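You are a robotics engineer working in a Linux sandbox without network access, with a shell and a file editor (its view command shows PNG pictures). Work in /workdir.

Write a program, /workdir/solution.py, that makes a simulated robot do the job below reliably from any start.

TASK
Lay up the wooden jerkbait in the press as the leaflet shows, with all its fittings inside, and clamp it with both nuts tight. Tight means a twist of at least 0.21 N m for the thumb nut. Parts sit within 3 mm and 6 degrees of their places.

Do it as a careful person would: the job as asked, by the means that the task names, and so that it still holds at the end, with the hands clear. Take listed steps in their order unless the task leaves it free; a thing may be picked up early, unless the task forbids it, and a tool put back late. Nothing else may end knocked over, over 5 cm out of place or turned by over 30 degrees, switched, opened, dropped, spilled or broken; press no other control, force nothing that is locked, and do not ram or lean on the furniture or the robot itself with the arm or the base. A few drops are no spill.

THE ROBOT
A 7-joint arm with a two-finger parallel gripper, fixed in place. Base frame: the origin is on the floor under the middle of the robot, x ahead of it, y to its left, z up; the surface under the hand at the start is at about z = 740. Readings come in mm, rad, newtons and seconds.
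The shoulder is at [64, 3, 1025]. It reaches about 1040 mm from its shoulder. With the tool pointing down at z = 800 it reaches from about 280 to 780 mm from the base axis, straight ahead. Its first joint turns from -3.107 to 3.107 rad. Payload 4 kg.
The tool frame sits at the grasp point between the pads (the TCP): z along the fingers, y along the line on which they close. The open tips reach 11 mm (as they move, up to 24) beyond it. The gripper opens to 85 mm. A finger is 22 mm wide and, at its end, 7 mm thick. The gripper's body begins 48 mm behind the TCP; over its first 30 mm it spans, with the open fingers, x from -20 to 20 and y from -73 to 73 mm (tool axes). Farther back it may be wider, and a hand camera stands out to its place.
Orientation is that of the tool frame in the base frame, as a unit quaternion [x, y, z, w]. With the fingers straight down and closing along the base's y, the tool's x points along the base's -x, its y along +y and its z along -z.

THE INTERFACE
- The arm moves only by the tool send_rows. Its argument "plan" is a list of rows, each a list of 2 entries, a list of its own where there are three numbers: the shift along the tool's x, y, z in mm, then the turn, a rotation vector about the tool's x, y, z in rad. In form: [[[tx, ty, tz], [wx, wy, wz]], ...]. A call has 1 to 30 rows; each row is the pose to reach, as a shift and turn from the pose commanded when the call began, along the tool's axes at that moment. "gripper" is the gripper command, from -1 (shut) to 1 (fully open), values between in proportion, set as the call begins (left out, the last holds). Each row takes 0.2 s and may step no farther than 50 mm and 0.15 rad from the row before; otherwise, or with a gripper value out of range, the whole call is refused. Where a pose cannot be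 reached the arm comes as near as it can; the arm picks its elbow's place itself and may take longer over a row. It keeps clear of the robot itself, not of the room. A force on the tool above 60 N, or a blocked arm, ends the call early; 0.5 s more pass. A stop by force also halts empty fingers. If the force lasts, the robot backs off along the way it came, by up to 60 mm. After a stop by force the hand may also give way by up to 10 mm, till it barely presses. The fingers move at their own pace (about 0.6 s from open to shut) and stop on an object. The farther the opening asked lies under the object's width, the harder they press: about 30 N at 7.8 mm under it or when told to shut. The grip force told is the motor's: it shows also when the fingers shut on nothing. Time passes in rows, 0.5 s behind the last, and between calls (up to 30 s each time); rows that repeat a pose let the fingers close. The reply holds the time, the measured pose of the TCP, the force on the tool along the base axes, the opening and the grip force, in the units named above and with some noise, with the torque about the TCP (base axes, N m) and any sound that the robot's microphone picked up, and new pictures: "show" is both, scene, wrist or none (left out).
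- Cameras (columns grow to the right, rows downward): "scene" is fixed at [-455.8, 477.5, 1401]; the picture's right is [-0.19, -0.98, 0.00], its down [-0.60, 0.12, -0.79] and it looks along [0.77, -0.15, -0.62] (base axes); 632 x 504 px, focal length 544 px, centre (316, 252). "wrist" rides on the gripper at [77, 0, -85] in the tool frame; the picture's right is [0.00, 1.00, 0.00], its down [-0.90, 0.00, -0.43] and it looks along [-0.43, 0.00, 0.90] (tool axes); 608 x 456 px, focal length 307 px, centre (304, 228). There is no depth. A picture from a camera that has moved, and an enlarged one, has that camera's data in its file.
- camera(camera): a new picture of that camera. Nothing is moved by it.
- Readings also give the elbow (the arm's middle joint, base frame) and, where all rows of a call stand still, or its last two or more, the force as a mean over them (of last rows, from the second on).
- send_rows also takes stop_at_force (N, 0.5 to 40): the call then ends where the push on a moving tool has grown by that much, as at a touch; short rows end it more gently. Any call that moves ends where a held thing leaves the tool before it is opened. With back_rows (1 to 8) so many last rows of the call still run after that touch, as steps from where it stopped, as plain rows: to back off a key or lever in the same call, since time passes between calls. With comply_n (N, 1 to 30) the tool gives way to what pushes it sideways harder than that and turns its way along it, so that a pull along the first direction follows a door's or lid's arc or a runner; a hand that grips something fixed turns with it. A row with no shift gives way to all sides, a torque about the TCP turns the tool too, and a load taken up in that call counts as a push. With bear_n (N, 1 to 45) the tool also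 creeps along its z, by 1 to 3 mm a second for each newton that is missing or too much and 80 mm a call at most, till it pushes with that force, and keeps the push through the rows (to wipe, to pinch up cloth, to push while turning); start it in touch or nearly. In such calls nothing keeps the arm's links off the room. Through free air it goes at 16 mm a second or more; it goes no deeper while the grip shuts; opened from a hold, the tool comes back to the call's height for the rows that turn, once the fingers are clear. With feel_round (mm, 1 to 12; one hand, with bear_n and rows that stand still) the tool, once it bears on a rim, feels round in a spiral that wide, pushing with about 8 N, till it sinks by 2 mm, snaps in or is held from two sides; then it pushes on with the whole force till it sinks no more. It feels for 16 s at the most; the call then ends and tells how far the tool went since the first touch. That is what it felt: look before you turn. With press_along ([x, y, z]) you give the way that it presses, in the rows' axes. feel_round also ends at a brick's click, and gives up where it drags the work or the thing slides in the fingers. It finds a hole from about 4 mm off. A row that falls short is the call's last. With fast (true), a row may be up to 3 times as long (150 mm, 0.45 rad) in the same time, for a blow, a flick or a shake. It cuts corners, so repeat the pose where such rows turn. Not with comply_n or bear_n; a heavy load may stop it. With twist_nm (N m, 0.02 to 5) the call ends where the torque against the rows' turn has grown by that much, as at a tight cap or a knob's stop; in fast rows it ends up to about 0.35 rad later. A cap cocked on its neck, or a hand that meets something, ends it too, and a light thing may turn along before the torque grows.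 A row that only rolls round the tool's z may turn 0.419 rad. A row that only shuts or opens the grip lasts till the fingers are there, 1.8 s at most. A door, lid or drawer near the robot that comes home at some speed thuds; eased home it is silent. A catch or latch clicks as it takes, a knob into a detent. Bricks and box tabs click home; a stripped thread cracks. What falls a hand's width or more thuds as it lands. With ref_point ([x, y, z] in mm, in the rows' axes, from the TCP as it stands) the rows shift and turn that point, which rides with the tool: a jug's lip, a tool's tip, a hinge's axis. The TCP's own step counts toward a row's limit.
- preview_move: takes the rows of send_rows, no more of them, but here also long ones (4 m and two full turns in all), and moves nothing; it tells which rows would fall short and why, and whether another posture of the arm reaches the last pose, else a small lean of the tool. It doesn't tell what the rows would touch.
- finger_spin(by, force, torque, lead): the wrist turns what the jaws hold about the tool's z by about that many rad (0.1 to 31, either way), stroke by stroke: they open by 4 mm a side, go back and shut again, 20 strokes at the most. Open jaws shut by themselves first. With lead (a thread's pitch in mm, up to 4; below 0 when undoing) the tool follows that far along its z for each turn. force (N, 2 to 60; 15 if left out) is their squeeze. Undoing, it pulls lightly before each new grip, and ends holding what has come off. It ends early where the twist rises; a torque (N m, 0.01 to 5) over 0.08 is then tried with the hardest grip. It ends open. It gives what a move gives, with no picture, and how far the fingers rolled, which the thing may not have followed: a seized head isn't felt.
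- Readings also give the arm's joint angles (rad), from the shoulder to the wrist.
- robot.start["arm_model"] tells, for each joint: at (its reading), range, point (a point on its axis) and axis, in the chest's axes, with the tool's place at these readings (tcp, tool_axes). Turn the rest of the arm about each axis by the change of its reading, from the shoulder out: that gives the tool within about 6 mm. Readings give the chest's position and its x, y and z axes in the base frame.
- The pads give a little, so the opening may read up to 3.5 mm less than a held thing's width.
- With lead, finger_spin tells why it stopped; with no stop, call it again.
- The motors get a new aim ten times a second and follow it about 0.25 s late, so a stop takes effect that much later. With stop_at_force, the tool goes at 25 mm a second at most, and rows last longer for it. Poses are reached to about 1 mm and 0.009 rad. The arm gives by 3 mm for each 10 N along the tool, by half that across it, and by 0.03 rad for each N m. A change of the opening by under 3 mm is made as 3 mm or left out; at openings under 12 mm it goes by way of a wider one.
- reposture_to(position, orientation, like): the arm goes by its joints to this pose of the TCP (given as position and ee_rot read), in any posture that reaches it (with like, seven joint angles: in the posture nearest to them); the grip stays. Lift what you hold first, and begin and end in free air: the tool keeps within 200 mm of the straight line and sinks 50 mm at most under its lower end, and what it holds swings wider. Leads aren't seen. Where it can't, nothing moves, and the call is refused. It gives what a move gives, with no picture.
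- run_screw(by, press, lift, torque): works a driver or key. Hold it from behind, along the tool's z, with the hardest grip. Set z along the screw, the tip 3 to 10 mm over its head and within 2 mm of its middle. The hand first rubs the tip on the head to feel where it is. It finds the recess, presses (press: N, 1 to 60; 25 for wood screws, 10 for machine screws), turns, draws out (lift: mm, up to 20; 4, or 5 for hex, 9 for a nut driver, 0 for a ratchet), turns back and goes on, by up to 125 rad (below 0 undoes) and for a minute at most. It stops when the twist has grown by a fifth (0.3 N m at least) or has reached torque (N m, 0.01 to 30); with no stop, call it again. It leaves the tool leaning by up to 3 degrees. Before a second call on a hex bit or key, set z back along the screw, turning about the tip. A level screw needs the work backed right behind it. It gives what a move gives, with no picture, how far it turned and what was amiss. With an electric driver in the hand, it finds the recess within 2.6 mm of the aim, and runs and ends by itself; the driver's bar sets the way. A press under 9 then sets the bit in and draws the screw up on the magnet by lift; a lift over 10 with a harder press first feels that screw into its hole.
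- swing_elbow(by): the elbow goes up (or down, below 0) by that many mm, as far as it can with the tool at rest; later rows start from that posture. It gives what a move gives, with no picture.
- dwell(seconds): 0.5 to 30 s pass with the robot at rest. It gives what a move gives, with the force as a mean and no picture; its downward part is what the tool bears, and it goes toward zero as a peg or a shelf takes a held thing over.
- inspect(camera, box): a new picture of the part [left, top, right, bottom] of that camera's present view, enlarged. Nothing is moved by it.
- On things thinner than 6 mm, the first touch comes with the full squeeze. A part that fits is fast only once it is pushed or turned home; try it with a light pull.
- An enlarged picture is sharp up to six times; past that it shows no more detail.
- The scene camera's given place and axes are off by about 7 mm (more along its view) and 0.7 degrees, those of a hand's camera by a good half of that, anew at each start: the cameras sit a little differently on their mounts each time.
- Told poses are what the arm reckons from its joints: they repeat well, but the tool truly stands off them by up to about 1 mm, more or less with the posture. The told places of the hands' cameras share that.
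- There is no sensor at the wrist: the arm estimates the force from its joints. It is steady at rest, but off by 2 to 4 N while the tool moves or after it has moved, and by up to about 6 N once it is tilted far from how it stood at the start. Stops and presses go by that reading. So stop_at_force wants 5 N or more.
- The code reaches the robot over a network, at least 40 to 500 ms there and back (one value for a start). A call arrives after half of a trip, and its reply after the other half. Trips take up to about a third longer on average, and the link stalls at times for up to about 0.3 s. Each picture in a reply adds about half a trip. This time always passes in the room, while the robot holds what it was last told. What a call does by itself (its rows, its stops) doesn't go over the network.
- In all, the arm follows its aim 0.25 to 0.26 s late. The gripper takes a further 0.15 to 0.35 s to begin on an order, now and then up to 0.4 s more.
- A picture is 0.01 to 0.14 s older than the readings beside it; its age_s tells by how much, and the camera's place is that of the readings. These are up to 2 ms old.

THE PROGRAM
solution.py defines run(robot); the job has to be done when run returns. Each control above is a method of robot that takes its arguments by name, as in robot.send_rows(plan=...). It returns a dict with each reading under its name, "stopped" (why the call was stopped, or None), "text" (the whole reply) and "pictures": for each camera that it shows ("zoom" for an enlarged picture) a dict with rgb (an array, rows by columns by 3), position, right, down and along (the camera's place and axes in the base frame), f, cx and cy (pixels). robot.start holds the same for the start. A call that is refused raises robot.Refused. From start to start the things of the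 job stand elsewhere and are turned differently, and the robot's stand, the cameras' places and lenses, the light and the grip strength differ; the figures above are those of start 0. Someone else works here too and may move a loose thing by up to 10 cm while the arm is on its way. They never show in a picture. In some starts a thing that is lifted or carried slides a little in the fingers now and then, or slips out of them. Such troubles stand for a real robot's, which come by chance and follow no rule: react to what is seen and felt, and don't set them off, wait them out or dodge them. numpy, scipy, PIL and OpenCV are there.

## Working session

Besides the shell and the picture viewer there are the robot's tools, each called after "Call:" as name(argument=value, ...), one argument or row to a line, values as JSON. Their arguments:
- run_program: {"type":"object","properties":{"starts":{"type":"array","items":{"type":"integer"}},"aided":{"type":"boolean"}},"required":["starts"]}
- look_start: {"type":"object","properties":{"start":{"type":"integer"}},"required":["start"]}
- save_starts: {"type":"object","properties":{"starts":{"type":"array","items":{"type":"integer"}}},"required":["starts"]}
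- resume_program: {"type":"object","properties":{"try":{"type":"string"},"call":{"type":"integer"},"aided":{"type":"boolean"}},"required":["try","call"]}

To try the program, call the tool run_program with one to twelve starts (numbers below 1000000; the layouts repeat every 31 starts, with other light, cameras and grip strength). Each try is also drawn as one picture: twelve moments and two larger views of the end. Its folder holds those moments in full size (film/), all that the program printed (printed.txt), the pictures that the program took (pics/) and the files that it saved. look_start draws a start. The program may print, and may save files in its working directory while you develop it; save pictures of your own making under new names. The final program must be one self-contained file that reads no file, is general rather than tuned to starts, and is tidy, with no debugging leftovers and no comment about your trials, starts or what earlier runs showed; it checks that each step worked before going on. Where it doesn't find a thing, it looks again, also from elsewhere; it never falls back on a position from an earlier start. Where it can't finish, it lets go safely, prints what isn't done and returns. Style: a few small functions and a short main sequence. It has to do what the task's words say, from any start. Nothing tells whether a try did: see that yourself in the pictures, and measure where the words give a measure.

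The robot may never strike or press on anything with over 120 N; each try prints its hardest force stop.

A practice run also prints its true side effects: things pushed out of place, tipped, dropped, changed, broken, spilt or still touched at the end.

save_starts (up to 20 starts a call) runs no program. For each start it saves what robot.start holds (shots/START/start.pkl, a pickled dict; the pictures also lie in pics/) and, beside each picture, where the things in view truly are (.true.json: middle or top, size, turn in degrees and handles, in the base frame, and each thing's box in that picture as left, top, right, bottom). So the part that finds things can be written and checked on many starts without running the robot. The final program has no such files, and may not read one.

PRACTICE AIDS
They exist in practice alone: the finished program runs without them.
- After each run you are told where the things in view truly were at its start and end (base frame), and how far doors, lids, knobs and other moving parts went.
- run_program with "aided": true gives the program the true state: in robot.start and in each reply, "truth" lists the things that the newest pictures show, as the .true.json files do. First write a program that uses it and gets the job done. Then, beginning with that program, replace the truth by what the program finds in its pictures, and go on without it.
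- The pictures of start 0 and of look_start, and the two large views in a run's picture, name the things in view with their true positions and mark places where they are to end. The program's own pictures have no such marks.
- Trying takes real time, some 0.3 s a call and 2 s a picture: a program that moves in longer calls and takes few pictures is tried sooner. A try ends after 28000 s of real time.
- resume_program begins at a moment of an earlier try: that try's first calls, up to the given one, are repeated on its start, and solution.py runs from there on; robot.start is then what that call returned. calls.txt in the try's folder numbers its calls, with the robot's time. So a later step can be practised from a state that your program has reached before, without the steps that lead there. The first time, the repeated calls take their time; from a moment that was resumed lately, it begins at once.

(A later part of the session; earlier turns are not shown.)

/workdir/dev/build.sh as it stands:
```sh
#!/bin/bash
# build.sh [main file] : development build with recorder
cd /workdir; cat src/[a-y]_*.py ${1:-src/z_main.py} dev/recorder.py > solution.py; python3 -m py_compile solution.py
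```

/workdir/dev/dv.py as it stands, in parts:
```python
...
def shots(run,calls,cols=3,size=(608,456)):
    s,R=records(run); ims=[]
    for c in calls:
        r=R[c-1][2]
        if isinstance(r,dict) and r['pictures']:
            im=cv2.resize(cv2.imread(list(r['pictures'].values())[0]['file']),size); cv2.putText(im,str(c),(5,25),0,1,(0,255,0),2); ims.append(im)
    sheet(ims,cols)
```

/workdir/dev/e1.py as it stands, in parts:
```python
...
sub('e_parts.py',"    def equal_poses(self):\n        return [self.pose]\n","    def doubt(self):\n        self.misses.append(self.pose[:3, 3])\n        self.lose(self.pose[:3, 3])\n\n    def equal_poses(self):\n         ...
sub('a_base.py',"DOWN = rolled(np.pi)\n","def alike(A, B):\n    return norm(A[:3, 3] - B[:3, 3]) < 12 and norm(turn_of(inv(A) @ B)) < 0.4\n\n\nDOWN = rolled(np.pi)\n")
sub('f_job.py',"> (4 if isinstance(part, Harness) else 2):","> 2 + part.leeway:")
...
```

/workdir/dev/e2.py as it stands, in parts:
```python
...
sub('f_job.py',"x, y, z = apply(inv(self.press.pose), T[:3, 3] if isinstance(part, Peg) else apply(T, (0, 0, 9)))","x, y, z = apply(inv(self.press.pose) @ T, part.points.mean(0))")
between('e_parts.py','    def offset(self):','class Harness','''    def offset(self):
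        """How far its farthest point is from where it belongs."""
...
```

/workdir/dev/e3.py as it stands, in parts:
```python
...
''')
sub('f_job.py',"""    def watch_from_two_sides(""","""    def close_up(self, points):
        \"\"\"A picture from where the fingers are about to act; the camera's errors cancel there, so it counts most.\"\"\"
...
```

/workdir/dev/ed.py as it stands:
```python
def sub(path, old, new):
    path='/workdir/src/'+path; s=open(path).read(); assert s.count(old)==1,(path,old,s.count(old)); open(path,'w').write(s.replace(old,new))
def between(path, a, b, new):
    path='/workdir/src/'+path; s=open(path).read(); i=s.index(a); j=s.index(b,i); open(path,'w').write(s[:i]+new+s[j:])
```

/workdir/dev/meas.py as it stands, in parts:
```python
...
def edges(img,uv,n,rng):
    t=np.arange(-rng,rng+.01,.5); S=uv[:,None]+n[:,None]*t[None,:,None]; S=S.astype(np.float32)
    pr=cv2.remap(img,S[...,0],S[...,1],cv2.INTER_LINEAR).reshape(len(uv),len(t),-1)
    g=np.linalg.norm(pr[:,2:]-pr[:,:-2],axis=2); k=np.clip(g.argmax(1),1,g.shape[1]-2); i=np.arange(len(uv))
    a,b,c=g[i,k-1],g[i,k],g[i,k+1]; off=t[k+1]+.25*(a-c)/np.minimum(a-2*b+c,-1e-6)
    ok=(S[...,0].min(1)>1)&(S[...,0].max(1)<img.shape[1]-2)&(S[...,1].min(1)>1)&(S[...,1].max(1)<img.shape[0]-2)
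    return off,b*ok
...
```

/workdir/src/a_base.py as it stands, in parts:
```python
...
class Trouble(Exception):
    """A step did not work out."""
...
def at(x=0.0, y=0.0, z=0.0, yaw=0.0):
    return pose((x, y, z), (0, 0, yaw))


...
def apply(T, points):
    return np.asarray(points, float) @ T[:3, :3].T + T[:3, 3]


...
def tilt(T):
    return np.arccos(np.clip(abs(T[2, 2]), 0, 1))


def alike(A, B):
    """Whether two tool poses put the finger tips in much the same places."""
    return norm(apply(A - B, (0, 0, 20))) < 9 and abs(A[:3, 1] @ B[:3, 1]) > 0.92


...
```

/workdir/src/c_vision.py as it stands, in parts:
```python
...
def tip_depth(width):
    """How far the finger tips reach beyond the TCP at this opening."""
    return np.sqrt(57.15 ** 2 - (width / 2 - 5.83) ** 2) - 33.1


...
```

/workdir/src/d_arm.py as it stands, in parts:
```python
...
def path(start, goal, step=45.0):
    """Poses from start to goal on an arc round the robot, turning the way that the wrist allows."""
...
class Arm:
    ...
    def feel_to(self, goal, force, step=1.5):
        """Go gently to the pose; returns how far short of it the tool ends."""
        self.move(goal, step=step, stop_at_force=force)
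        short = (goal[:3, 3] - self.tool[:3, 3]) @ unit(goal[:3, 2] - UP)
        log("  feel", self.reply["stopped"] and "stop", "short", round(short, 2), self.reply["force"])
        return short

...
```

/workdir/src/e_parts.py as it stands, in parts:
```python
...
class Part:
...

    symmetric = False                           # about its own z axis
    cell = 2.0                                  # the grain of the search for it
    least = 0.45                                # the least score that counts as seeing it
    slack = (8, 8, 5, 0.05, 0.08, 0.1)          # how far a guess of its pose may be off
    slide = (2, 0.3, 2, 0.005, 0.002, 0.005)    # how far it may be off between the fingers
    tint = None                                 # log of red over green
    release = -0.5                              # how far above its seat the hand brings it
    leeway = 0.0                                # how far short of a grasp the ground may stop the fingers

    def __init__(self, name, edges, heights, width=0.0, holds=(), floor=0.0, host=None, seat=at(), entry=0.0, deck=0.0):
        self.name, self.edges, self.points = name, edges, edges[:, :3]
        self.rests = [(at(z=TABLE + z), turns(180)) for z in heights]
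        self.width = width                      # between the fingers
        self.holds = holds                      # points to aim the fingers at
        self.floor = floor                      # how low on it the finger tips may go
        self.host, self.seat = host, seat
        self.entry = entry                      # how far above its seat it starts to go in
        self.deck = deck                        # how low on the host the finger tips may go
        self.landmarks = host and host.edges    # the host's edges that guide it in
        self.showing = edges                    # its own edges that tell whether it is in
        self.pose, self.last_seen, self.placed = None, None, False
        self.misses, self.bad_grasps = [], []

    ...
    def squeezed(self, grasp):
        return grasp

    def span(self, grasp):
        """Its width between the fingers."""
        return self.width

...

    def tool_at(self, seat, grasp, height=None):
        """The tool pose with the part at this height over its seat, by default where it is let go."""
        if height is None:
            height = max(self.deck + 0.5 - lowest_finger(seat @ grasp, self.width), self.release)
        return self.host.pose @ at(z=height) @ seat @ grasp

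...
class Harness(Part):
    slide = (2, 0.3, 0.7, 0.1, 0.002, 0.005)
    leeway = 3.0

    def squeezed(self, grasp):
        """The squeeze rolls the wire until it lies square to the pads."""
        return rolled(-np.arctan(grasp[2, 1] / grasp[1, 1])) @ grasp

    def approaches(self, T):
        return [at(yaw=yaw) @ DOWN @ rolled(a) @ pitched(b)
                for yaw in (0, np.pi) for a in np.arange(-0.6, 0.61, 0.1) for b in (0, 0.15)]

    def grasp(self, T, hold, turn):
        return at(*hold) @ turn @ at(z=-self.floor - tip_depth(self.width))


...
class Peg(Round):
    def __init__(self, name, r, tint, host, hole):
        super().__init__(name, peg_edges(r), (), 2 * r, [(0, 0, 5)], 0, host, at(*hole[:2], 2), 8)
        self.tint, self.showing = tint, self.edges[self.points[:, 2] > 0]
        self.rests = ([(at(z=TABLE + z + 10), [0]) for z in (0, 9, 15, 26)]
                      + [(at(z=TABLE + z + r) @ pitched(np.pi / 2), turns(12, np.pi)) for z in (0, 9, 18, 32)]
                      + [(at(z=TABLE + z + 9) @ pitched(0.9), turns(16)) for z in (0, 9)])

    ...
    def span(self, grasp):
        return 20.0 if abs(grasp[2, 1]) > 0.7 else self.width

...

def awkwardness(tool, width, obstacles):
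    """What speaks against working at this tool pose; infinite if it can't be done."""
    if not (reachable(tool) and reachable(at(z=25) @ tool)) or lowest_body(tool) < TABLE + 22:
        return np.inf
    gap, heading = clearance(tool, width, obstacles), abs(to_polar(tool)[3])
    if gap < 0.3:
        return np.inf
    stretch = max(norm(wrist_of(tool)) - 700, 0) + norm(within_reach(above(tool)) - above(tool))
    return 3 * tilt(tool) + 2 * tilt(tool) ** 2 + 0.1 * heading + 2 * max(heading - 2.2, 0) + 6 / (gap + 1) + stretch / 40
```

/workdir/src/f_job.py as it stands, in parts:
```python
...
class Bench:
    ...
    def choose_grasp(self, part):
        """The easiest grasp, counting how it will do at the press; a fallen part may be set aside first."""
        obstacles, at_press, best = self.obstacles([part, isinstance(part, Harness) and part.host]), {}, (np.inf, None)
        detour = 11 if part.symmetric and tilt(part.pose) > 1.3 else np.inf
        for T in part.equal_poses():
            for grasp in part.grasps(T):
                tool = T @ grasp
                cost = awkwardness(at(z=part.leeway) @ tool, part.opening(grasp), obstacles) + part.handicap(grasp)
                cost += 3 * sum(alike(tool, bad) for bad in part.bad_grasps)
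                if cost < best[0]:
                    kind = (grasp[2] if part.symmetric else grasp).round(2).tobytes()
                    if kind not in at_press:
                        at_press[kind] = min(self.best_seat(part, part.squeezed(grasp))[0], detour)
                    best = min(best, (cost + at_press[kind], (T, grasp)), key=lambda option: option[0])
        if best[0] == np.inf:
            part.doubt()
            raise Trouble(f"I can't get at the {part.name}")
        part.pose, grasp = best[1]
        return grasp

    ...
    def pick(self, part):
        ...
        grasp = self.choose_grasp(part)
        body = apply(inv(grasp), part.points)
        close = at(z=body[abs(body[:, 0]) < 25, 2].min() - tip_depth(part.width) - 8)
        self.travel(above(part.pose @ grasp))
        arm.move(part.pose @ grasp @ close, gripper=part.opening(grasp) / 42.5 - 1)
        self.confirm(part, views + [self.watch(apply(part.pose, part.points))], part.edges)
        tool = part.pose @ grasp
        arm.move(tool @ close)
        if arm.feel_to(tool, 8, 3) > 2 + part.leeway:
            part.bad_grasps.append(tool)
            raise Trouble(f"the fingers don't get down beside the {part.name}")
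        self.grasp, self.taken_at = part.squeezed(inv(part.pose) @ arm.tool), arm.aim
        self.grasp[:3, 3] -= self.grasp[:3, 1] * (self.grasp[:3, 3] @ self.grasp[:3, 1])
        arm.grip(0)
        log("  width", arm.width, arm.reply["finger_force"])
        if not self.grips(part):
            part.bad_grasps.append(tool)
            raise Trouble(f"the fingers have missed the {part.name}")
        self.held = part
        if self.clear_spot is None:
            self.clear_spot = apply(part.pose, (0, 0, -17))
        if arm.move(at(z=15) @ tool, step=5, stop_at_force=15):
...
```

```bash
cd /workdir && grep -v "in hand\|host" runs/020_start50/log.txt | cut -c1-170
```

```text
[1] pick medium weight [  0.39 472.43 761.4    0.74   0.52  -0.58] grasp [-17.73   0.05  19.22] 0.8 [ 0.52  0.03 -0.03  2.03 -0.01  0.66  0.02]
[6]   confirm medium weight 0.69 shift [-0.36  1.25  2.99] at [504.31 199.64 746.8 ] tilt 1.57
[9]   confirm medium weight 0.72 shift [ 0.04  0.11 -0.08] at [504.35 199.75 746.72] tilt 1.57
[11]   feel stop short 3.14 [3.1, 1.7, 1.7]
[11] TROUBLE the fingers don't get down beside the medium weight
[13] pick medium weight [  0.41 491.52 765.52  -0.86  -0.     0.  ] grasp [-18.81   6.67   0.02] 1.57 [-0.81  0.86 -0.91  2.24 -1.15  0.11  2.46]
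[18]   confirm medium weight 0.6 shift [-0.25 -0.73 -0.49] at [504.1  199.02 746.23] tilt 1.563
[21]   confirm medium weight 0.57 shift [ 0.06 -0.04 -0.11] at [504.16 198.98 746.12] tilt 1.566
[23]   feel None short -0.71 [-0.2, 1.4, 0.7]
[24]   width 19.9 29.8
[30]   feel None short 2.21 [1.0, -0.4, 6.8]
[32] pick medium weight [  1.48 470.59 774.27   1.2    0.8   -0.31] grasp [-16.53  -0.    21.62] 0.7 [ 1.72  0.64  0.31  1.67 -0.24  0.87 -0.2 ]
[37]   confirm medium weight 0.58 shift [ 0.28  1.53 -2.75] at [ 82.71 479.72 754.76] tilt 1.555
[41]   confirm medium weight 0.62 shift [0.22 0.01 0.18] at [ 82.94 479.73 754.94] tilt 1.563
[43]   feel None short 2.53 [-5.5, 1.4, 3.7]
[43] TROUBLE the fingers don't get down beside the medium weight
[45] pick medium weight [  1.49 472.79 772.51   1.19   0.72  -0.29] grasp [-17.73   0.01  19.22] 0.8 [ 2.24  1.27  0.84  0.87 -0.1   1.72 -2.12]
[51]   confirm medium weight 0.64 shift [-0.37  0.02 -0.43] at [ 82.56 479.74 754.51] tilt 1.566
[54]   confirm medium weight 0.66 shift [-0.11  0.04 -0.02] at [ 82.46 479.78 754.49] tilt 1.566
[56]   feel None short 1.85 [2.3, -1.9, 5.5]
[57]   width 11.3 30.0
[59] place medium weight [  0.66 484.82 802.26  -1.25   0.76   0.25]
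[70]   feel None short 1.32 [-0.4, -2.7, 6.4]
[76]   confirm medium weight 0.82 shift [0.37 0.35 0.06] at [426.53 308.97 774.43] tilt 0.0
[76] CHECK medium weight 0.51 [-0.12 -0.5   0.06]
[76] pick large weight [  0.3  451.35 783.88  -0.03   0.     0.01] grasp [-0.    0.   24.04] 0.0 [ 1.2   0.38  0.4   2.11 -0.27  0.39  0.09]
[81]   confirm large weight 0.73 shift [-0.17  0.29 -0.66] at [491.26 132.34 759.18] tilt 0.0
[84]   confirm large weight 0.72 shift [ 0.01 -0.02  0.2 ] at [491.27 132.31 759.38] tilt 0.0
[86]   feel None short -0.72 [-0.9, -0.8, 1.0]
[87]   width 13.7 29.1
[89] place large weight [  0.77 471.63 805.69  -0.06   0.     0.  ]
[99]   feel None short 0.63 [0.0, 1.5, 3.6]
[105]   confirm large weight 0.81 shift [-0.32  0.17  0.13] at [398.44 328.75 774.92] tilt 0.0
[105] CHECK large weight 0.38 [0.36 0.04 0.13]
[105] pick small weight [  0.22 567.28 784.38   0.04   0.    -0.01] grasp [-0.    0.   24.04] 0.0 [ 1.27  0.37  0.4   2.14 -0.27  0.37  0.09]
[110]   confirm small weight 0.75 shift [ 0.04  0.2  -0.44] at [613.96 123.13 759.91] tilt 0.0
[113]   confirm small weight 0.75 shift [ 0.02 -0.02 -0.19] at [613.98 123.11 759.72] tilt 0.0
[115]   feel None short -0.06 [0.0, 0.4, 2.5]
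[116]   width 9.1 29.6
[118] place small weight [  0.82 466.22 806.77  -0.89   0.    -0.  ]
[128]   feel None short 1.45 [0.7, -0.4, 3.4]
[134]   confirm small weight 0.84 shift [-0.53 -0.09 -0.69] at [377.13 342.11 774.16] tilt 0.0
[134] CHECK small weight 0.61 [ 0.5  -0.33  0.06]
[134] pick rattle [  0.35 542.17 784.23   0.44  -0.     0.  ] grasp [-0.    0.   24.05] 0.0 [ 0.8   0.35  0.22  2.14 -0.38  0.39  0.56]
[139]   confirm rattle 0.71 shift [-0.12  0.34 -0.64] at [569.61 185.05 759.54] tilt 0.0
[142]   confirm rattle 0.71 shift [ 0.   -0.01  0.05] at [569.62 185.04 759.59] tilt 0.0
[144]   feel None short -0.54 [1.3, 0.6, 4.0]
[145]   width 11.5 30.2
[147] place rattle [  0.77 444.09 805.6    0.21   0.    -0.  ]
[157]   feel None short 0.95 [1.5, 0.3, 4.1]
[163]   confirm rattle 0.85 shift [-0.47 -0.28  0.03] at [380.23 308.21 774.58] tilt 0.0
[163] CHECK rattle 0.21 [ 0.18 -0.11  0.05]
[163] pick head dowel [  0.17 687.46 784.08  -0.95  -0.01  -0.  ] grasp [ 0.    0.   24.02] 0.0 [ 1.33  0.33  0.44  2.21 -0.25  0.35  0.06]
[168]   confirm head dowel 0.76 shift [ 0.17  0.05 -0.82] at [738.01 115.06 759.24] tilt 0.001
[171]   confirm head dowel 0.74 shift [0.03 0.04 0.08] at [738.04 115.1  759.32] tilt 0.001
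[173]   feel None short 0.26 [-0.6, 1.1, 2.2]
[174]   width 7.9 29.9
[176] place head dowel [  0.67 457.25 806.81   0.05   0.    -0.  ]
[186]   feel None short -0.02 [1.8, -0.4, 2.2]
[192]   confirm head dowel 0.82 shift [-1.05 -0.42  1.  ] at [416.7  284.92 774.99] tilt 0.0
[192] CHECK head dowel 0.32 [0.28 0.15 0.02]
[192] find tail dowel [601.54 100.32 760.1 ]
[207] found tail dowel 0.5 [571.54 -17.95 756.27] 0.86
[207] pick tail dowel [ -0.02 517.74 775.     0.76  -0.25   0.26] grasp [-8.74 -1.92 18.37] 0.5 [ 0.79 -0.    0.62  2.06 -0.02  0.65  0.02]
[212]   confirm tail dowel 0.66 shift [0.24 0.88 2.09] at [571.78 -17.08 758.36] tilt 0.858
[215]   confirm tail dowel 0.66 shift [ 0.   -0.01 -0.01] at [571.78 -17.08 758.35] tilt 0.86
[217]   feel None short 4.62 [-0.1, 0.4, 8.0]
[217] TROUBLE the fingers don't get down beside the tail dowel
[219] pick tail dowel [ -0.02 517.87 777.11   0.77  -0.25   0.26] grasp [-8.73 -1.96 18.37] 0.5 [ 0.33  0.96  0.46  1.08 -0.13  1.43  0.78]
[224]   confirm tail dowel 0.66 shift [-0.32 -0.61 -0.5 ] at [571.46 -17.7  757.85] tilt 0.881
[227]   confirm tail dowel 0.62 shift [-0.04  0.06  0.03] at [571.42 -17.64 757.88] tilt 0.881
[229]   feel stop short 5.41 [-2.6, -0.3, 2.6]
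[229] TROUBLE the fingers don't get down beside the tail dowel
[231] pick tail dowel [ -0.02 517.84 776.47   0.76  -0.26   0.28] grasp [-8.74 -1.91 18.37] 0.5 [ 0.33  0.98  0.47  1.04 -0.14  1.47  0.78]
[236]   confirm tail dowel 0.66 shift [ 0.02  0.06 -0.07] at [571.44 -17.57 757.81] tilt 0.929
[239]   confirm tail dowel 0.66 shift [ 0.03 -0.02  0.03] at [571.47 -17.59 757.83] tilt 0.931
[241]   feel stop short 5.7 [0.5, -0.8, 1.5]
[241] TROUBLE the fingers don't get down beside the tail dowel
[243] pick tail dowel [ -0.02 518.61 775.98   0.75  -0.29   0.32] grasp [-8.74 -1.87 18.37] 0.5 [ 0.34  1.02  0.47  0.96 -0.12  1.55  0.75]
[248]   confirm tail dowel 0.69 shift [-0.59 -0.46 -0.3 ] at [570.88 -18.05 757.54] tilt 0.976
[251]   confirm tail dowel 0.69 shift [ 0.05 -0.02  0.06] at [570.93 -18.06 757.6 ] tilt 0.977
[253]   feel stop short 6.5 [-1.9, 0.9, 3.0]
[253] TROUBLE the fingers don't get down beside the tail dowel
[255] pick tail dowel [ -0.02 518.67 775.29   0.75  -0.33   0.35] grasp [-8.74 -1.89 18.37] 0.5 [ 0.33  1.07  0.46  0.87 -0.1   1.63  0.73]
[260]   confirm tail dowel 0.74 shift [-0.17 -0.25 -0.19] at [570.75 -18.31 757.42] tilt 1.017
[263]   confirm tail dowel 0.74 shift [0.03 0.02 0.08] at [570.79 -18.3  757.5 ] tilt 1.018
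[265]   feel stop short 7.52 [-1.9, 0.0, 1.6]
[265] TROUBLE the fingers don't get down beside the tail dowel
[267] pick tail dowel [ -0.02 519.04 774.75   0.75  -0.35   0.38] grasp [-8.74 -1.9  18.37] 0.5 [ 0.33  1.11  0.46  0.8  -0.09  1.7   0.72]
[272]   confirm tail dowel 0.67 shift [-0.51 -0.22 -0.52] at [570.27 -18.52 756.98] tilt 1.048
[275]   confirm tail dowel 0.71 shift [ 0.   -0.01  0.06] at [570.27 -18.53 757.04] tilt 1.053
[277]   feel stop short 7.87 [-0.5, 1.6, 2.1]
[277] TROUBLE the fingers don't get down beside the tail dowel
[279] pick tail dowel [ -0.02 519.08 774.27   0.76  -0.38   0.4 ] grasp [-8.93 -1.96 18.74] 0.5 [ 0.32  1.14  0.45  0.73 -0.06  1.76  0.7 ]
[284]   confirm tail dowel 0.6 shift [-0.6  -0.6  -0.47] at [569.67 -19.13 756.57] tilt 1.066
[287]   confirm tail dowel 0.62 shift [-0.11 -0.18  0.07] at [569.56 -19.31 756.64] tilt 1.065
[289]   feel stop short 8.39 [-0.5, 0.8, 2.5]
[289] TROUBLE the fingers don't get down beside the tail dowel
[291] pick tail dowel [ -0.02 518.62 773.87   0.76  -0.39   0.41] grasp [-9.02 -1.98 18.9 ] 0.5 [ 0.31  1.16  0.44  0.69 -0.05  1.79  0.71]
[296]   confirm tail dowel 0.72 shift [0.44 0.49 0.51] at [570.   -18.82 757.15] tilt 1.092
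[299]   confirm tail dowel 0.74 shift [-0.02 -0.03  0.01] at [569.98 -18.85 757.16] tilt 1.097
[301]   feel stop short 7.9 [0.2, 1.0, -0.3]
[301] TROUBLE the fingers don't get down beside the tail dowel
[303] pick tail dowel [ -0.02 519.62 774.41   0.76  -0.41   0.43] grasp [-9.25 -2.04 19.34] 0.5 [ 0.33  1.19  0.47  0.65 -0.06  1.82  0.71]
[308]   confirm tail dowel 0.72 shift [-0.55 -0.14 -0.28] at [569.43 -18.99 756.89] tilt 1.113
[311]   confirm tail dowel 0.72 shift [ 0.07 -0.06 -0.03] at [569.5  -19.06 756.86] tilt 1.111
[313]   feel stop short 7.24 [-1.8, -1.7, 3.8]
[313] TROUBLE the fingers don't get down beside the tail dowel
[315] pick tail dowel [ -0.02 517.94 774.61   0.76  -0.35   0.37] grasp [-10.66  -2.36  17.96] 0.6 [ 0.33  1.1   0.47  0.82 -0.09  1.67  0.73]
[320]   confirm tail dowel 0.73 shift [-0.48 -0.59 -0.22] at [569.02 -19.65 756.64] tilt 1.133
[323]   confirm tail dowel 0.75 shift [0.04 0.01 0.05] at [569.06 -19.64 756.69] tilt 1.129
[325]   feel stop short 7.45 [-3.4, 1.3, 1.5]
[325] TROUBLE the fingers don't get down beside the tail dowel
[327] pick tail dowel [ -0.02 517.83 774.48   0.76  -0.37   0.38] grasp [-10.82  -2.4   18.19] 0.6 [ 0.33  1.12  0.47  0.78 -0.08  1.71  0.73]
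[332]   confirm tail dowel 0.66 shift [-0.3  -0.07 -0.09] at [568.76 -19.72 756.6 ] tilt 1.148
[335]   confirm tail dowel 0.66 shift [ 0.07 -0.03  0.05] at [568.83 -19.75 756.65] tilt 1.143
[337]   feel stop short 7.68 [-1.9, -0.4, 3.1]
[337] TROUBLE the fingers don't get down beside the tail dowel
[339] pick tail dowel [ -0.02 517.86 774.46   0.76  -0.38   0.39] grasp [-10.94  -2.43  18.37] 0.6 [ 0.33  1.13  0.47  0.76 -0.07  1.73  0.72]
[344]   confirm tail dowel 0.73 shift [-0.41 -0.39 -0.16] at [568.42 -20.15 756.49] tilt 1.162
[347]   confirm tail dowel 0.74 shift [0.03 0.03 0.06] at [568.46 -20.11 756.55] tilt 1.159
[349]   feel stop short 7.99 [-3.1, 0.6, 1.4]
[349] TROUBLE the fingers don't get down beside the tail dowel
Traceback (most recent call last):
  File "solution.py", line 1367, in run
    try: _run(rec)
         ~~~~^^^^^
  File "solution.py", line 1339, in run
    bench.persist(bench.install, part)
    ~~~~~~~~~~~~~^^^^^^^^^^^^^^^^^^^^^
  File "solution.py", line 1313, in persist
    return step(*arguments)
  File "solution.py", line 1283, in install
    self.pick(part)
    ~~~~~~~~~^^^^^^
  File "solution.py", line 1101, in pick
    raise Trouble(f"the fingers don't get down beside the {part.name}")
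<run_path>.Trouble: the fingers don't get down beside the tail dowel
```

```bash
cd /workdir/dev && python3 -c "
from dv import *
shots('020_start50',[195,196,200,210,212,215],3)
"
```

```text
(no output)
```

View /workdir/dev/t1.png

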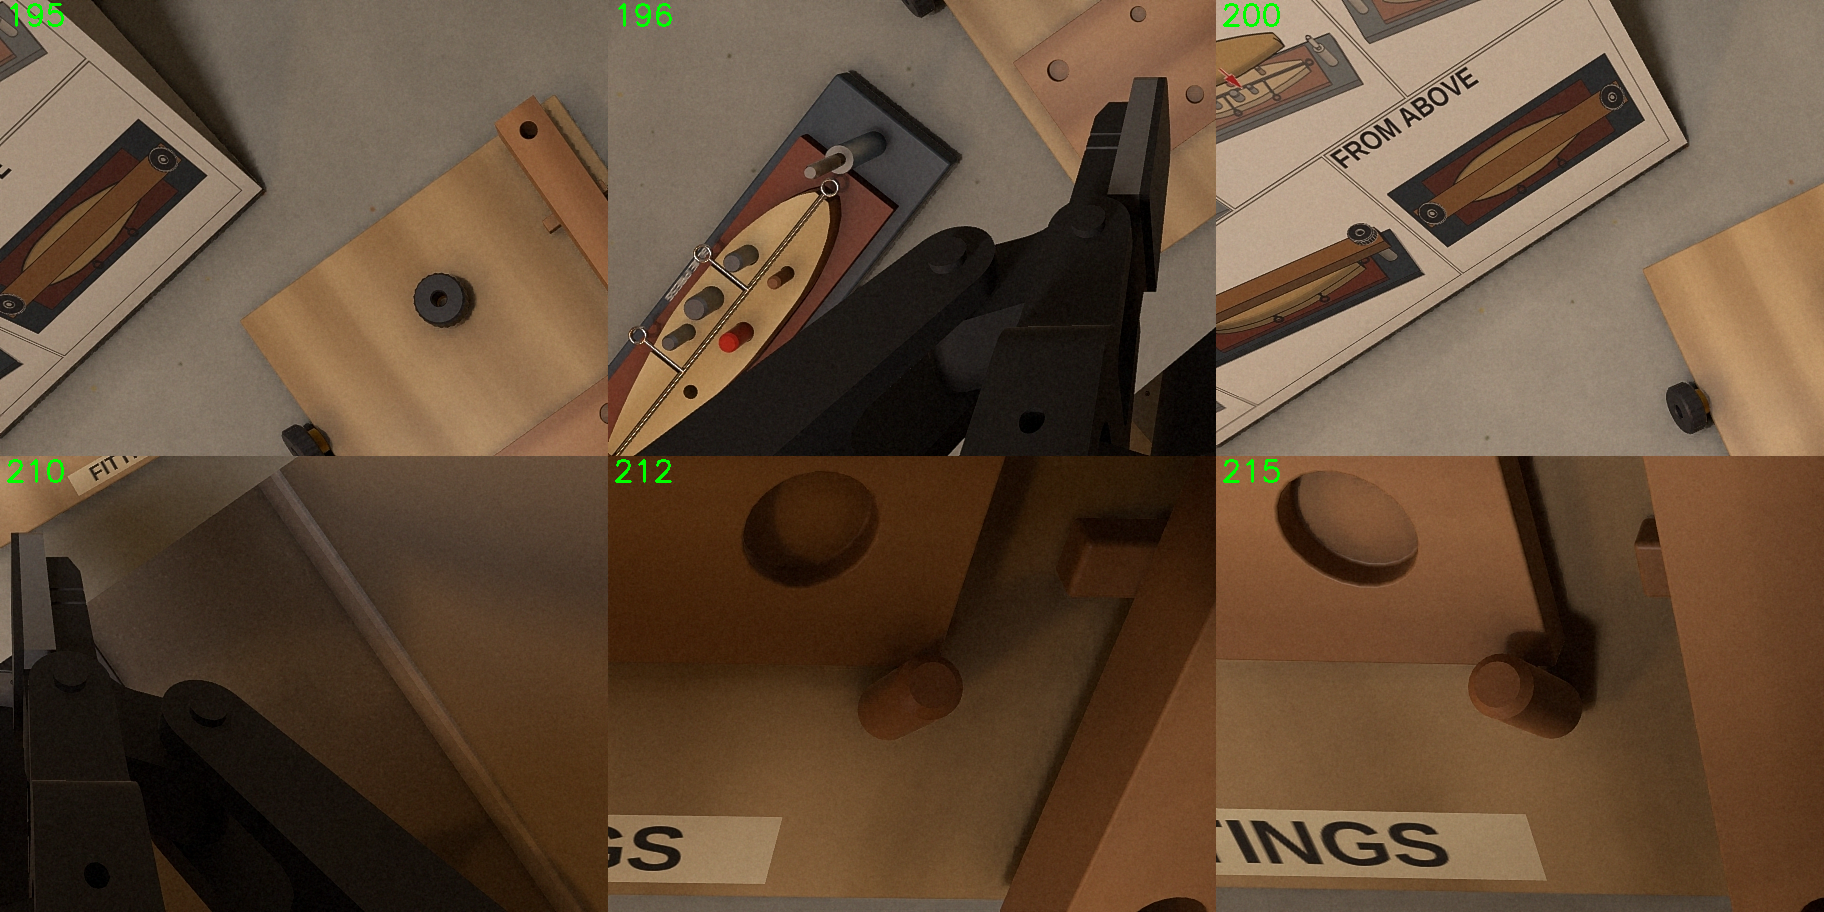

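```bash
cd /workdir && cat > /tmp/e4.py <<'EOF'
import sys; sys.path.insert(0,'/workdir/dev')
from ed import *
sub('e_parts.py','    leeway = 0.0                                # how far short of a grasp the ground may stop the fingers\n','    bite = 1.5                                  # how far past its core the finger tips have to get\n')
sub('e_parts.py','    leeway = 3.0\n','    bite = 0.3\n')
sub('e_parts.py','''        self.holds = holds                      # points to aim the fingers at
''','''        self.holds = self.core = holds          # points to aim the fingers at
''')
sub('e_parts.py','''    def tool_at(self, seat''','''    def between_pads(self, grasp):
        x, _, z = apply(inv(grasp), self.core).T
        return any((abs(x) < 10.5) & (z < tip_depth(self.span(grasp)) - self.bite))

    def tool_at(self, seat''')
sub('e_parts.py','''        self.tint, self.showing = tint, self.edges[self.points[:, 2] > 0]
''','''        self.tint, self.showing = tint, self.edges[self.points[:, 2] > 0]
        self.core = [(0, 0, z) for z in range(-6, 7)]
''')
sub('f_job.py','awkwardness(at(z=part.leeway) @ tool, ','awkwardness(tool, ')
sub('f_job.py','''        if arm.feel_to(tool, 8, 3) > 2 + part.leeway:
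            part.bad_grasps.append(tool)
            raise Trouble(f"the fingers don't get down beside the {part.name}")
        self.grasp, self.taken_at = part.squeezed(inv(part.pose) @ arm.tool), arm.aim
''','''        arm.feel_to(tool, 8, 3)
        self.grasp, self.taken_at = part.squeezed(inv(part.pose) @ arm.tool), arm.aim
        if not part.between_pads(self.grasp):
            part.bad_grasps.append(tool)
            raise Trouble(f"the fingers don't get down beside the {part.name}")
''')
sub('f_job.py','tilt(part.pose) > 1.3','tilt(part.pose) > 0.25')
sub('f_job.py','cost += 3 * sum(alike(tool, bad) for bad in part.bad_grasps)','cost += sum(resemblance(tool, bad) for bad in part.bad_grasps)')
between('a_base.py','def alike(','DOWN =','''def resemblance(A, B):
    """2 if two tool poses put the finger tips in much the same places, 3 if they also lean alike, else 0."""
    alike = norm(apply(A - B, (0, 0, 20))) < 9 and abs(A[:3, 1] @ B[:3, 1]) > 0.92
    return alike * (2 + (A[:3, 2] @ B[:3, 2] > 0.98))


''')
EOF
python3 /tmp/e4.py; dev/build.sh; cd dev; python3 mock.py 1 7
```

```text
1 +++++++-++++ calls 382 t 776 {}
7 ++++++++++++ calls 404 t 822 {}
```

Call:
run_program(
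  starts=[43,46,47,48,52,53,54,55,56,81],
  aided=true,
)

```text
start 43: the program ran to its end; ended at 890 s after 557 calls; force stops 0; side effects: none; picture: runs/021_start43/film.png
truly, at the start (base frame, mm): glue press middle [404.0, 362.0, 777.0], turned 82.0 degrees; grooved lure half middle [145.0, 490.0, 757.0], turned -45.0 degrees; wire harness middle [254.0, 598.0, 762.0], turned -45.0 degrees; large lead weight middle [552.0, 182.0, 759.0], turned -158.0 degrees; medium lead weight middle [642.0, 173.0, 759.0], turned 105.0 degrees; small lead weight middle [654.0, 128.0, 759.0], turned 156.0 degrees; red rattle middle [728.0, 188.0, 759.0], turned -152.0 degrees; beech dowel middle [688.0, 106.0, 759.0], turned -106.0 degrees; beech dowel middle [533.0, 162.0, 759.0], turned 160.0 degrees; plain lure half middle [202.0, 547.0, 757.0], turned -45.0 degrees; clamp bar middle [716.0, 47.0, 763.0], turned 41.0 degrees; thumb nut middle [671.0, 209.0, 757.0], turned -81.0 degrees; thumb nut middle [738.0, 134.0, 757.0], turned -137.0 degrees; jerkbait board middle [206.0, 550.0, 750.0], turned -45.0 degrees
truly, at the end (base frame, mm): glue press middle [403.0, 362.0, 777.0], turned 82.0 degrees; grooved lure half middle [402.0, 363.0, 763.0], turned 82.0 degrees; wire harness middle [419.0, 361.0, 770.0], turned 82.0 degrees; plain lure half middle [402.0, 362.0, 780.0], turned 82.0 degrees; clamp bar middle [402.0, 363.0, 797.0], turned 82.0 degrees; thumb nut middle [384.0, 228.0, 813.0], turned -84.0 degrees; thumb nut middle [422.0, 496.0, 816.0], turned 29.0 degrees; weights board middle [656.0, 115.0, 747.0], turned -49.0 degrees; jerkbait leaflet middle [625.0, 590.0, 873.0], turned -45.0 degrees
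The jerkbait is laid up and both nuts are tight.
calls 557 cpu 63

start 46: the program ran to its end; ended at 492 s after 558 calls; force stops 0; side effects: none; picture: runs/021_start46/film.png
truly, at the start (base frame, mm): glue press middle [449.0, 366.0, 777.0], turned -137.0 degrees; grooved lure half middle [153.0, 600.0, 757.0], turned -60.0 degrees; wire harness middle [288.0, 704.0, 762.0], turned -51.0 degrees; large lead weight middle [702.0, 172.0, 759.0], turned 14.0 degrees; medium lead weight middle [589.0, 261.0, 761.0], turned -56.0 degrees; small lead weight middle [665.0, 196.0, 759.0], turned 136.0 degrees; beech dowel middle [656.0, 227.0, 759.0], turned -126.0 degrees; plain lure half middle [232.0, 658.0, 757.0], turned -51.0 degrees; clamp bar middle [732.0, 125.0, 763.0], turned -148.0 degrees; thumb nut middle [635.0, 280.0, 757.0], turned -161.0 degrees; thumb nut middle [698.0, 254.0, 757.0], turned -90.0 degrees; jerkbait board middle [236.0, 661.0, 750.0], turned -51.0 degrees
truly, at the end (base frame, mm): glue press middle [449.0, 366.0, 777.0], turned -137.0 degrees; grooved lure half middle [450.0, 366.0, 763.0], turned -137.0 degrees; wire harness middle [288.0, 704.0, 762.0], turned -51.0 degrees; large lead weight middle [702.0, 172.0, 759.0], turned 14.0 degrees; medium lead weight middle [589.0, 261.0, 761.0], turned -56.0 degrees; plain lure half middle [232.0, 658.0, 757.0], turned -51.0 degrees; clamp bar middle [732.0, 125.0, 763.0], turned -148.0 degrees; thumb nut middle [635.0, 280.0, 757.0], turned -161.0 degrees; thumb nut middle [698.0, 254.0, 757.0], turned -90.0 degrees; weights board middle [657.0, 205.0, 747.0], turned -56.0 degrees
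Stopped: I can't find the grooved half. Not done: grooved half, wire harness, medium weight, large weight, small weight, rattle, head dowel, tail dowel, plain half, clamp bar, head nut, tail nut.
calls 558 cpu 94

start 47: the program ran to its end; ended at 1003 s after 623 calls; force stops 0; side effects: none; picture: runs/021_start47/film.png
truly, at the start (base frame, mm): glue press middle [357.0, 441.0, 777.0], turned -2.0 degrees; grooved lure half middle [34.0, 672.0, 757.0], turned -42.0 degrees; wire harness middle [202.0, 777.0, 762.0], turned -32.0 degrees; large lead weight middle [662.0, 207.0, 759.0], turned 42.0 degrees; medium lead weight middle [567.0, 318.0, 759.0], turned -168.0 degrees; red rattle middle [611.0, 236.0, 759.0], turned -105.0 degrees; beech dowel middle [630.0, 328.0, 759.0], turned 100.0 degrees; beech dowel middle [672.0, 176.0, 759.0], turned 115.0 degrees; plain lure half middle [92.0, 755.0, 757.0], turned -37.0 degrees; clamp bar middle [696.0, 157.0, 763.0], turned 49.0 degrees; thumb nut middle [610.0, 300.0, 757.0], turned -41.0 degrees; thumb nut middle [726.0, 277.0, 757.0], turned -177.0 degrees
truly, at the end (base frame, mm): glue press middle [356.0, 439.0, 777.0], turned -1.0 degrees; grooved lure half middle [357.0, 440.0, 763.0], turned -1.0 degrees; wire harness middle [357.0, 422.0, 770.0], turned -1.0 degrees; plain lure half middle [358.0, 440.0, 780.0], turned -1.0 degrees; clamp bar middle [357.0, 440.0, 797.0], turned -1.0 degrees; thumb nut middle [221.0, 442.0, 813.0], turned -20.0 degrees; thumb nut middle [491.0, 437.0, 813.0], turned 175.0 degrees; jerkbait board middle [166.0, 719.0, 750.0], turned -32.0 degrees
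The jerkbait is laid up and both nuts are tight.
calls 623 cpu 65

start 48: the program ran to its end; ended at 1082 s after 571 calls; force stops 0; side effects: none; picture: runs/021_start48/film.png
truly, at the start (base frame, mm): glue press middle [444.0, 402.0, 777.0], turned 55.0 degrees; grooved lure half middle [193.0, 511.0, 757.0], turned -39.0 degrees; wire harness middle [289.0, 630.0, 762.0], turned -39.0 degrees; large lead weight middle [586.0, 289.0, 759.0], turned 136.0 degrees; medium lead weight middle [660.0, 328.0, 759.0], turned -176.0 degrees; small lead weight middle [570.0, 163.0, 761.0], turned -48.0 degrees; red rattle middle [702.0, 232.0, 759.0], turned -160.0 degrees; beech dowel middle [530.0, 208.0, 761.0], turned -48.0 degrees; beech dowel middle [722.0, 206.0, 759.0], turned -1.0 degrees; plain lure half middle [244.0, 574.0, 757.0], turned -39.0 degrees; clamp bar middle [732.0, 158.0, 763.0], turned -135.0 degrees; thumb nut middle [725.0, 274.0, 757.0], turned -116.0 degrees; thumb nut middle [672.0, 206.0, 757.0], turned -155.0 degrees; weights board middle [650.0, 202.0, 747.0], turned -48.0 degrees
truly, at the end (base frame, mm): glue press middle [444.0, 402.0, 777.0], turned 54.0 degrees; grooved lure half middle [443.0, 402.0, 763.0], turned 55.0 degrees; wire harness middle [458.0, 391.0, 770.0], turned 54.0 degrees; plain lure half middle [444.0, 402.0, 780.0], turned 54.0 degrees; clamp bar middle [444.0, 402.0, 797.0], turned 55.0 degrees; thumb nut middle [523.0, 512.0, 813.0], turned -121.0 degrees; thumb nut middle [366.0, 292.0, 813.0], turned -179.0 degrees; weights board middle [650.0, 202.0, 747.0], turned -48.0 degrees; jerkbait board middle [247.0, 577.0, 750.0], turned -39.0 degrees
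The jerkbait is laid up and both nuts are tight.
calls 571 cpu 63

start 52: the program ran to its end; ended at 1078 s after 734 calls; force stops 0; side effects: none; picture: runs/021_start52/film.png
truly, at the start (base frame, mm): glue press middle [437.0, 541.0, 777.0], turned 171.0 degrees; grooved lure half middle [120.0, 718.0, 757.0], turned -60.0 degrees; wire harness middle [252.0, 794.0, 762.0], turned -60.0 degrees; large lead weight middle [596.0, 366.0, 759.0], turned 59.0 degrees; medium lead weight middle [666.0, 348.0, 759.0], turned -86.0 degrees; small lead weight middle [512.0, 268.0, 759.0], turned 11.0 degrees; red rattle middle [586.0, 300.0, 759.0], turned -35.0 degrees; beech dowel middle [642.0, 245.0, 759.0], turned 83.0 degrees; beech dowel middle [680.0, 242.0, 759.0], turned -116.0 degrees; plain lure half middle [189.0, 758.0, 757.0], turned -60.0 degrees; clamp bar middle [704.0, 177.0, 763.0], turned 46.0 degrees; thumb nut middle [623.0, 324.0, 757.0], turned -44.0 degrees; thumb nut middle [705.0, 319.0, 757.0], turned 44.0 degrees; weights board middle [639.0, 239.0, 747.0], turned -44.0 degrees
truly, at the end (base frame, mm): glue press middle [310.0, 493.0, 777.0], turned -177.0 degrees; grooved lure half middle [311.0, 493.0, 763.0], turned -177.0 degrees; wire harness middle [311.0, 510.0, 770.0], turned -178.0 degrees; plain lure half middle [310.0, 493.0, 780.0], turned -178.0 degrees; clamp bar middle [310.0, 492.0, 797.0], turned 3.0 degrees; thumb nut middle [175.0, 486.0, 821.0], turned -50.0 degrees; thumb nut middle [445.0, 500.0, 813.0], turned 57.0 degrees
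Stopped: the tail nut is not where I expected it. Not done: tail nut.
calls 734 cpu 74

start 53: the program ran to its end; ended at 1037 s after 593 calls; force stops 0; side effects: none; picture: runs/021_start53/film.png
truly, at the start (base frame, mm): glue press middle [361.0, 407.0, 777.0], turned -129.0 degrees; grooved lure half middle [40.0, 598.0, 757.0], turned -44.0 degrees; wire harness middle [147.0, 707.0, 762.0], turned -44.0 degrees; large lead weight middle [568.0, 354.0, 759.0], turned -59.0 degrees; medium lead weight middle [553.0, 246.0, 759.0], turned -158.0 degrees; small lead weight middle [632.0, 256.0, 759.0], turned -105.0 degrees; red rattle middle [478.0, 302.0, 759.0], turned -32.0 degrees; beech dowel middle [584.0, 334.0, 759.0], turned 49.0 degrees; beech dowel middle [620.0, 216.0, 759.0], turned 84.0 degrees; plain lure half middle [96.0, 655.0, 757.0], turned -44.0 degrees; clamp bar middle [631.0, 166.0, 763.0], turned 48.0 degrees; thumb nut middle [517.0, 341.0, 757.0], turned 177.0 degrees; thumb nut middle [615.0, 307.0, 757.0], turned 93.0 degrees; jerkbait board middle [99.0, 659.0, 750.0], turned -44.0 degrees
truly, at the end (base frame, mm): glue press middle [362.0, 407.0, 777.0], turned -129.0 degrees; grooved lure half middle [362.0, 406.0, 763.0], turned -129.0 degrees; wire harness middle [349.0, 417.0, 770.0], turned -129.0 degrees; plain lure half middle [362.0, 406.0, 780.0], turned -129.0 degrees; clamp bar middle [362.0, 407.0, 797.0], turned 51.0 degrees; thumb nut middle [447.0, 511.0, 813.0], turned 169.0 degrees; thumb nut middle [276.0, 302.0, 813.0], turned 100.0 degrees; weights board middle [564.0, 227.0, 747.0], turned -42.0 degrees
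The jerkbait is laid up and both nuts are tight.
calls 593 cpu 65

start 54: the program ran to its end; ended at 1193 s after 594 calls; force stops 0; side effects: none; picture: runs/021_start54/film.png
truly, at the start (base frame, mm): glue press middle [369.0, 473.0, 777.0], turned 7.0 degrees; grooved lure half middle [123.0, 647.0, 757.0], turned -41.0 degrees; wire harness middle [222.0, 763.0, 762.0], turned -41.0 degrees; large lead weight middle [668.0, 254.0, 759.0], turned -43.0 degrees; medium lead weight middle [575.0, 283.0, 759.0], turned 171.0 degrees; small lead weight middle [534.0, 287.0, 759.0], turned -110.0 degrees; red rattle middle [630.0, 200.0, 759.0], turned 45.0 degrees; beech dowel middle [599.0, 362.0, 759.0], turned -102.0 degrees; beech dowel middle [499.0, 287.0, 759.0], turned 145.0 degrees; plain lure half middle [175.0, 708.0, 757.0], turned -41.0 degrees; clamp bar middle [651.0, 157.0, 763.0], turned 43.0 degrees; thumb nut middle [561.0, 331.0, 757.0], turned 91.0 degrees; thumb nut middle [626.0, 270.0, 757.0], turned 139.0 degrees; jerkbait board middle [178.0, 711.0, 750.0], turned -41.0 degrees
truly, at the end (base frame, mm): glue press middle [369.0, 473.0, 777.0], turned 7.0 degrees; grooved lure half middle [370.0, 474.0, 763.0], turned 7.0 degrees; wire harness middle [372.0, 456.0, 770.0], turned 8.0 degrees; plain lure half middle [370.0, 474.0, 780.0], turned 7.0 degrees; clamp bar middle [370.0, 473.0, 797.0], turned 7.0 degrees; thumb nut middle [235.0, 455.0, 813.0], turned 101.0 degrees; thumb nut middle [503.0, 490.0, 813.0], turned 140.0 degrees; jerkbait board middle [178.0, 711.0, 750.0], turned -41.0 degrees
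The jerkbait is laid up and both nuts are tight.
calls 594 cpu 64

start 55: the program ran to its end; ended at 1085 s after 576 calls; force stops 0; side effects: none; picture: runs/021_start55/film.png
truly, at the start (base frame, mm): glue press middle [389.0, 447.0, 777.0], turned 109.0 degrees; grooved lure half middle [54.0, 645.0, 757.0], turned -58.0 degrees; wire harness middle [183.0, 726.0, 762.0], turned -58.0 degrees; large lead weight middle [622.0, 323.0, 759.0], turned 22.0 degrees; medium lead weight middle [681.0, 259.0, 759.0], turned -104.0 degrees; small lead weight middle [619.0, 374.0, 759.0], turned 118.0 degrees; red rattle middle [664.0, 321.0, 759.0], turned -114.0 degrees; beech dowel middle [582.0, 263.0, 759.0], turned 79.0 degrees; beech dowel middle [573.0, 288.0, 759.0], turned 94.0 degrees; plain lure half middle [121.0, 687.0, 757.0], turned -58.0 degrees; clamp bar middle [669.0, 172.0, 763.0], turned 44.0 degrees; thumb nut middle [560.0, 329.0, 757.0], turned -23.0 degrees; thumb nut middle [641.0, 243.0, 757.0], turned -34.0 degrees; weights board middle [606.0, 237.0, 747.0], turned -46.0 degrees
truly, at the end (base frame, mm): glue press middle [389.0, 446.0, 777.0], turned 109.0 degrees; grooved lure half middle [389.0, 447.0, 763.0], turned 110.0 degrees; wire harness middle [405.0, 453.0, 770.0], turned 110.0 degrees; plain lure half middle [389.0, 448.0, 780.0], turned 109.0 degrees; clamp bar middle [388.0, 446.0, 797.0], turned 109.0 degrees; thumb nut middle [434.0, 319.0, 813.0], turned -47.0 degrees; thumb nut middle [344.0, 574.0, 813.0], turned -11.0 degrees; weights board middle [606.0, 237.0, 747.0], turned -46.0 degrees
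The jerkbait is laid up and both nuts are tight.
calls 576 cpu 62

start 56: the program ran to its end; ended at 1146 s after 657 calls; force stops 0; side effects: none; picture: runs/021_start56/film.png
truly, at the start (base frame, mm): glue press middle [409.0, 379.0, 777.0], turned -97.0 degrees; grooved lure half middle [90.0, 548.0, 757.0], turned -40.0 degrees; wire harness middle [187.0, 665.0, 762.0], turned -40.0 degrees; large lead weight middle [566.0, 286.0, 759.0], turned 48.0 degrees; medium lead weight middle [559.0, 229.0, 759.0], turned -78.0 degrees; small lead weight middle [654.0, 134.0, 759.0], turned 165.0 degrees; red rattle middle [480.0, 199.0, 759.0], turned 10.0 degrees; beech dowel middle [692.0, 228.0, 759.0], turned 129.0 degrees; beech dowel middle [489.0, 136.0, 759.0], turned 142.0 degrees; plain lure half middle [141.0, 609.0, 757.0], turned -40.0 degrees; clamp bar middle [676.0, 106.0, 763.0], turned 45.0 degrees; thumb nut middle [612.0, 317.0, 757.0], turned -177.0 degrees; thumb nut middle [610.0, 240.0, 757.0], turned -129.0 degrees; jerkbait board middle [144.0, 613.0, 750.0], turned -40.0 degrees
truly, at the end (base frame, mm): glue press middle [409.0, 379.0, 777.0], turned -97.0 degrees; grooved lure half middle [410.0, 380.0, 763.0], turned -96.0 degrees; wire harness middle [392.0, 381.0, 770.0], turned -96.0 degrees; plain lure half middle [410.0, 379.0, 780.0], turned -96.0 degrees; clamp bar middle [408.0, 380.0, 797.0], turned 83.0 degrees; thumb nut middle [393.0, 245.0, 813.0], turned 173.0 degrees; thumb nut middle [424.0, 513.0, 813.0], turned -169.0 degrees; jerkbait board middle [144.0, 613.0, 750.0], turned -40.0 degrees; weights board middle [612.0, 170.0, 747.0], turned -45.0 degrees
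The jerkbait is laid up and both nuts are tight.
calls 657 cpu 74

start 81: the program ran to its end; ended at 331 s after 284 calls; force stops 0; side effects: none; picture: runs/021_start81/film.png
truly, at the start (base frame, mm): glue press middle [381.0, 325.0, 777.0], turned 146.0 degrees; grooved lure half middle [81.0, 479.0, 757.0], turned -47.0 degrees; wire harness middle [193.0, 582.0, 762.0], turned -47.0 degrees; large lead weight middle [492.0, 133.0, 759.0], turned 57.0 degrees; medium lead weight middle [639.0, 197.0, 759.0], turned 175.0 degrees; small lead weight middle [615.0, 124.0, 759.0], turned -62.0 degrees; red rattle middle [570.0, 186.0, 759.0], turned -105.0 degrees; beech dowel middle [739.0, 116.0, 759.0], turned -39.0 degrees; beech dowel middle [572.0, -17.0, 758.0], turned -82.0 degrees; plain lure half middle [139.0, 533.0, 757.0], turned -47.0 degrees; clamp bar middle [680.0, 23.0, 763.0], turned 40.0 degrees; thumb nut middle [601.0, 226.0, 757.0], turned -6.0 degrees; thumb nut middle [683.0, 155.0, 757.0], turned 41.0 degrees; jerkbait leaflet middle [658.0, 490.0, 873.0], turned -43.0 degrees; weights board middle [622.0, 92.0, 747.0], turned -50.0 degrees
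truly, at the end (base frame, mm): glue press middle [381.0, 325.0, 777.0], turned 146.0 degrees; grooved lure half middle [381.0, 324.0, 763.0], turned 147.0 degrees; wire harness middle [304.0, 529.0, 750.0], turned -126.0 degrees; large lead weight middle [492.0, 133.0, 759.0], turned 57.0 degrees; medium lead weight middle [639.0, 197.0, 759.0], turned 175.0 degrees; small lead weight middle [615.0, 124.0, 759.0], turned -62.0 degrees; red rattle middle [570.0, 186.0, 759.0], turned -105.0 degrees; beech dowel middle [572.0, -17.0, 758.0], turned -82.0 degrees; plain lure half middle [193.0, 535.0, 757.0], turned -52.0 degrees; clamp bar middle [680.0, 23.0, 763.0], turned 40.0 degrees; thumb nut middle [601.0, 226.0, 757.0], turned -6.0 degrees; thumb nut middle [683.0, 155.0, 757.0], turned 41.0 degrees; jerkbait board middle [198.0, 539.0, 750.0], turned -53.0 degrees
Stopped: the fingers don't get down beside the wire harness. Not done: wire harness, medium weight, large weight, small weight, rattle, head dowel, tail dowel, plain half, clamp bar, head nut, tail nut.
calls 284 cpu 59
```

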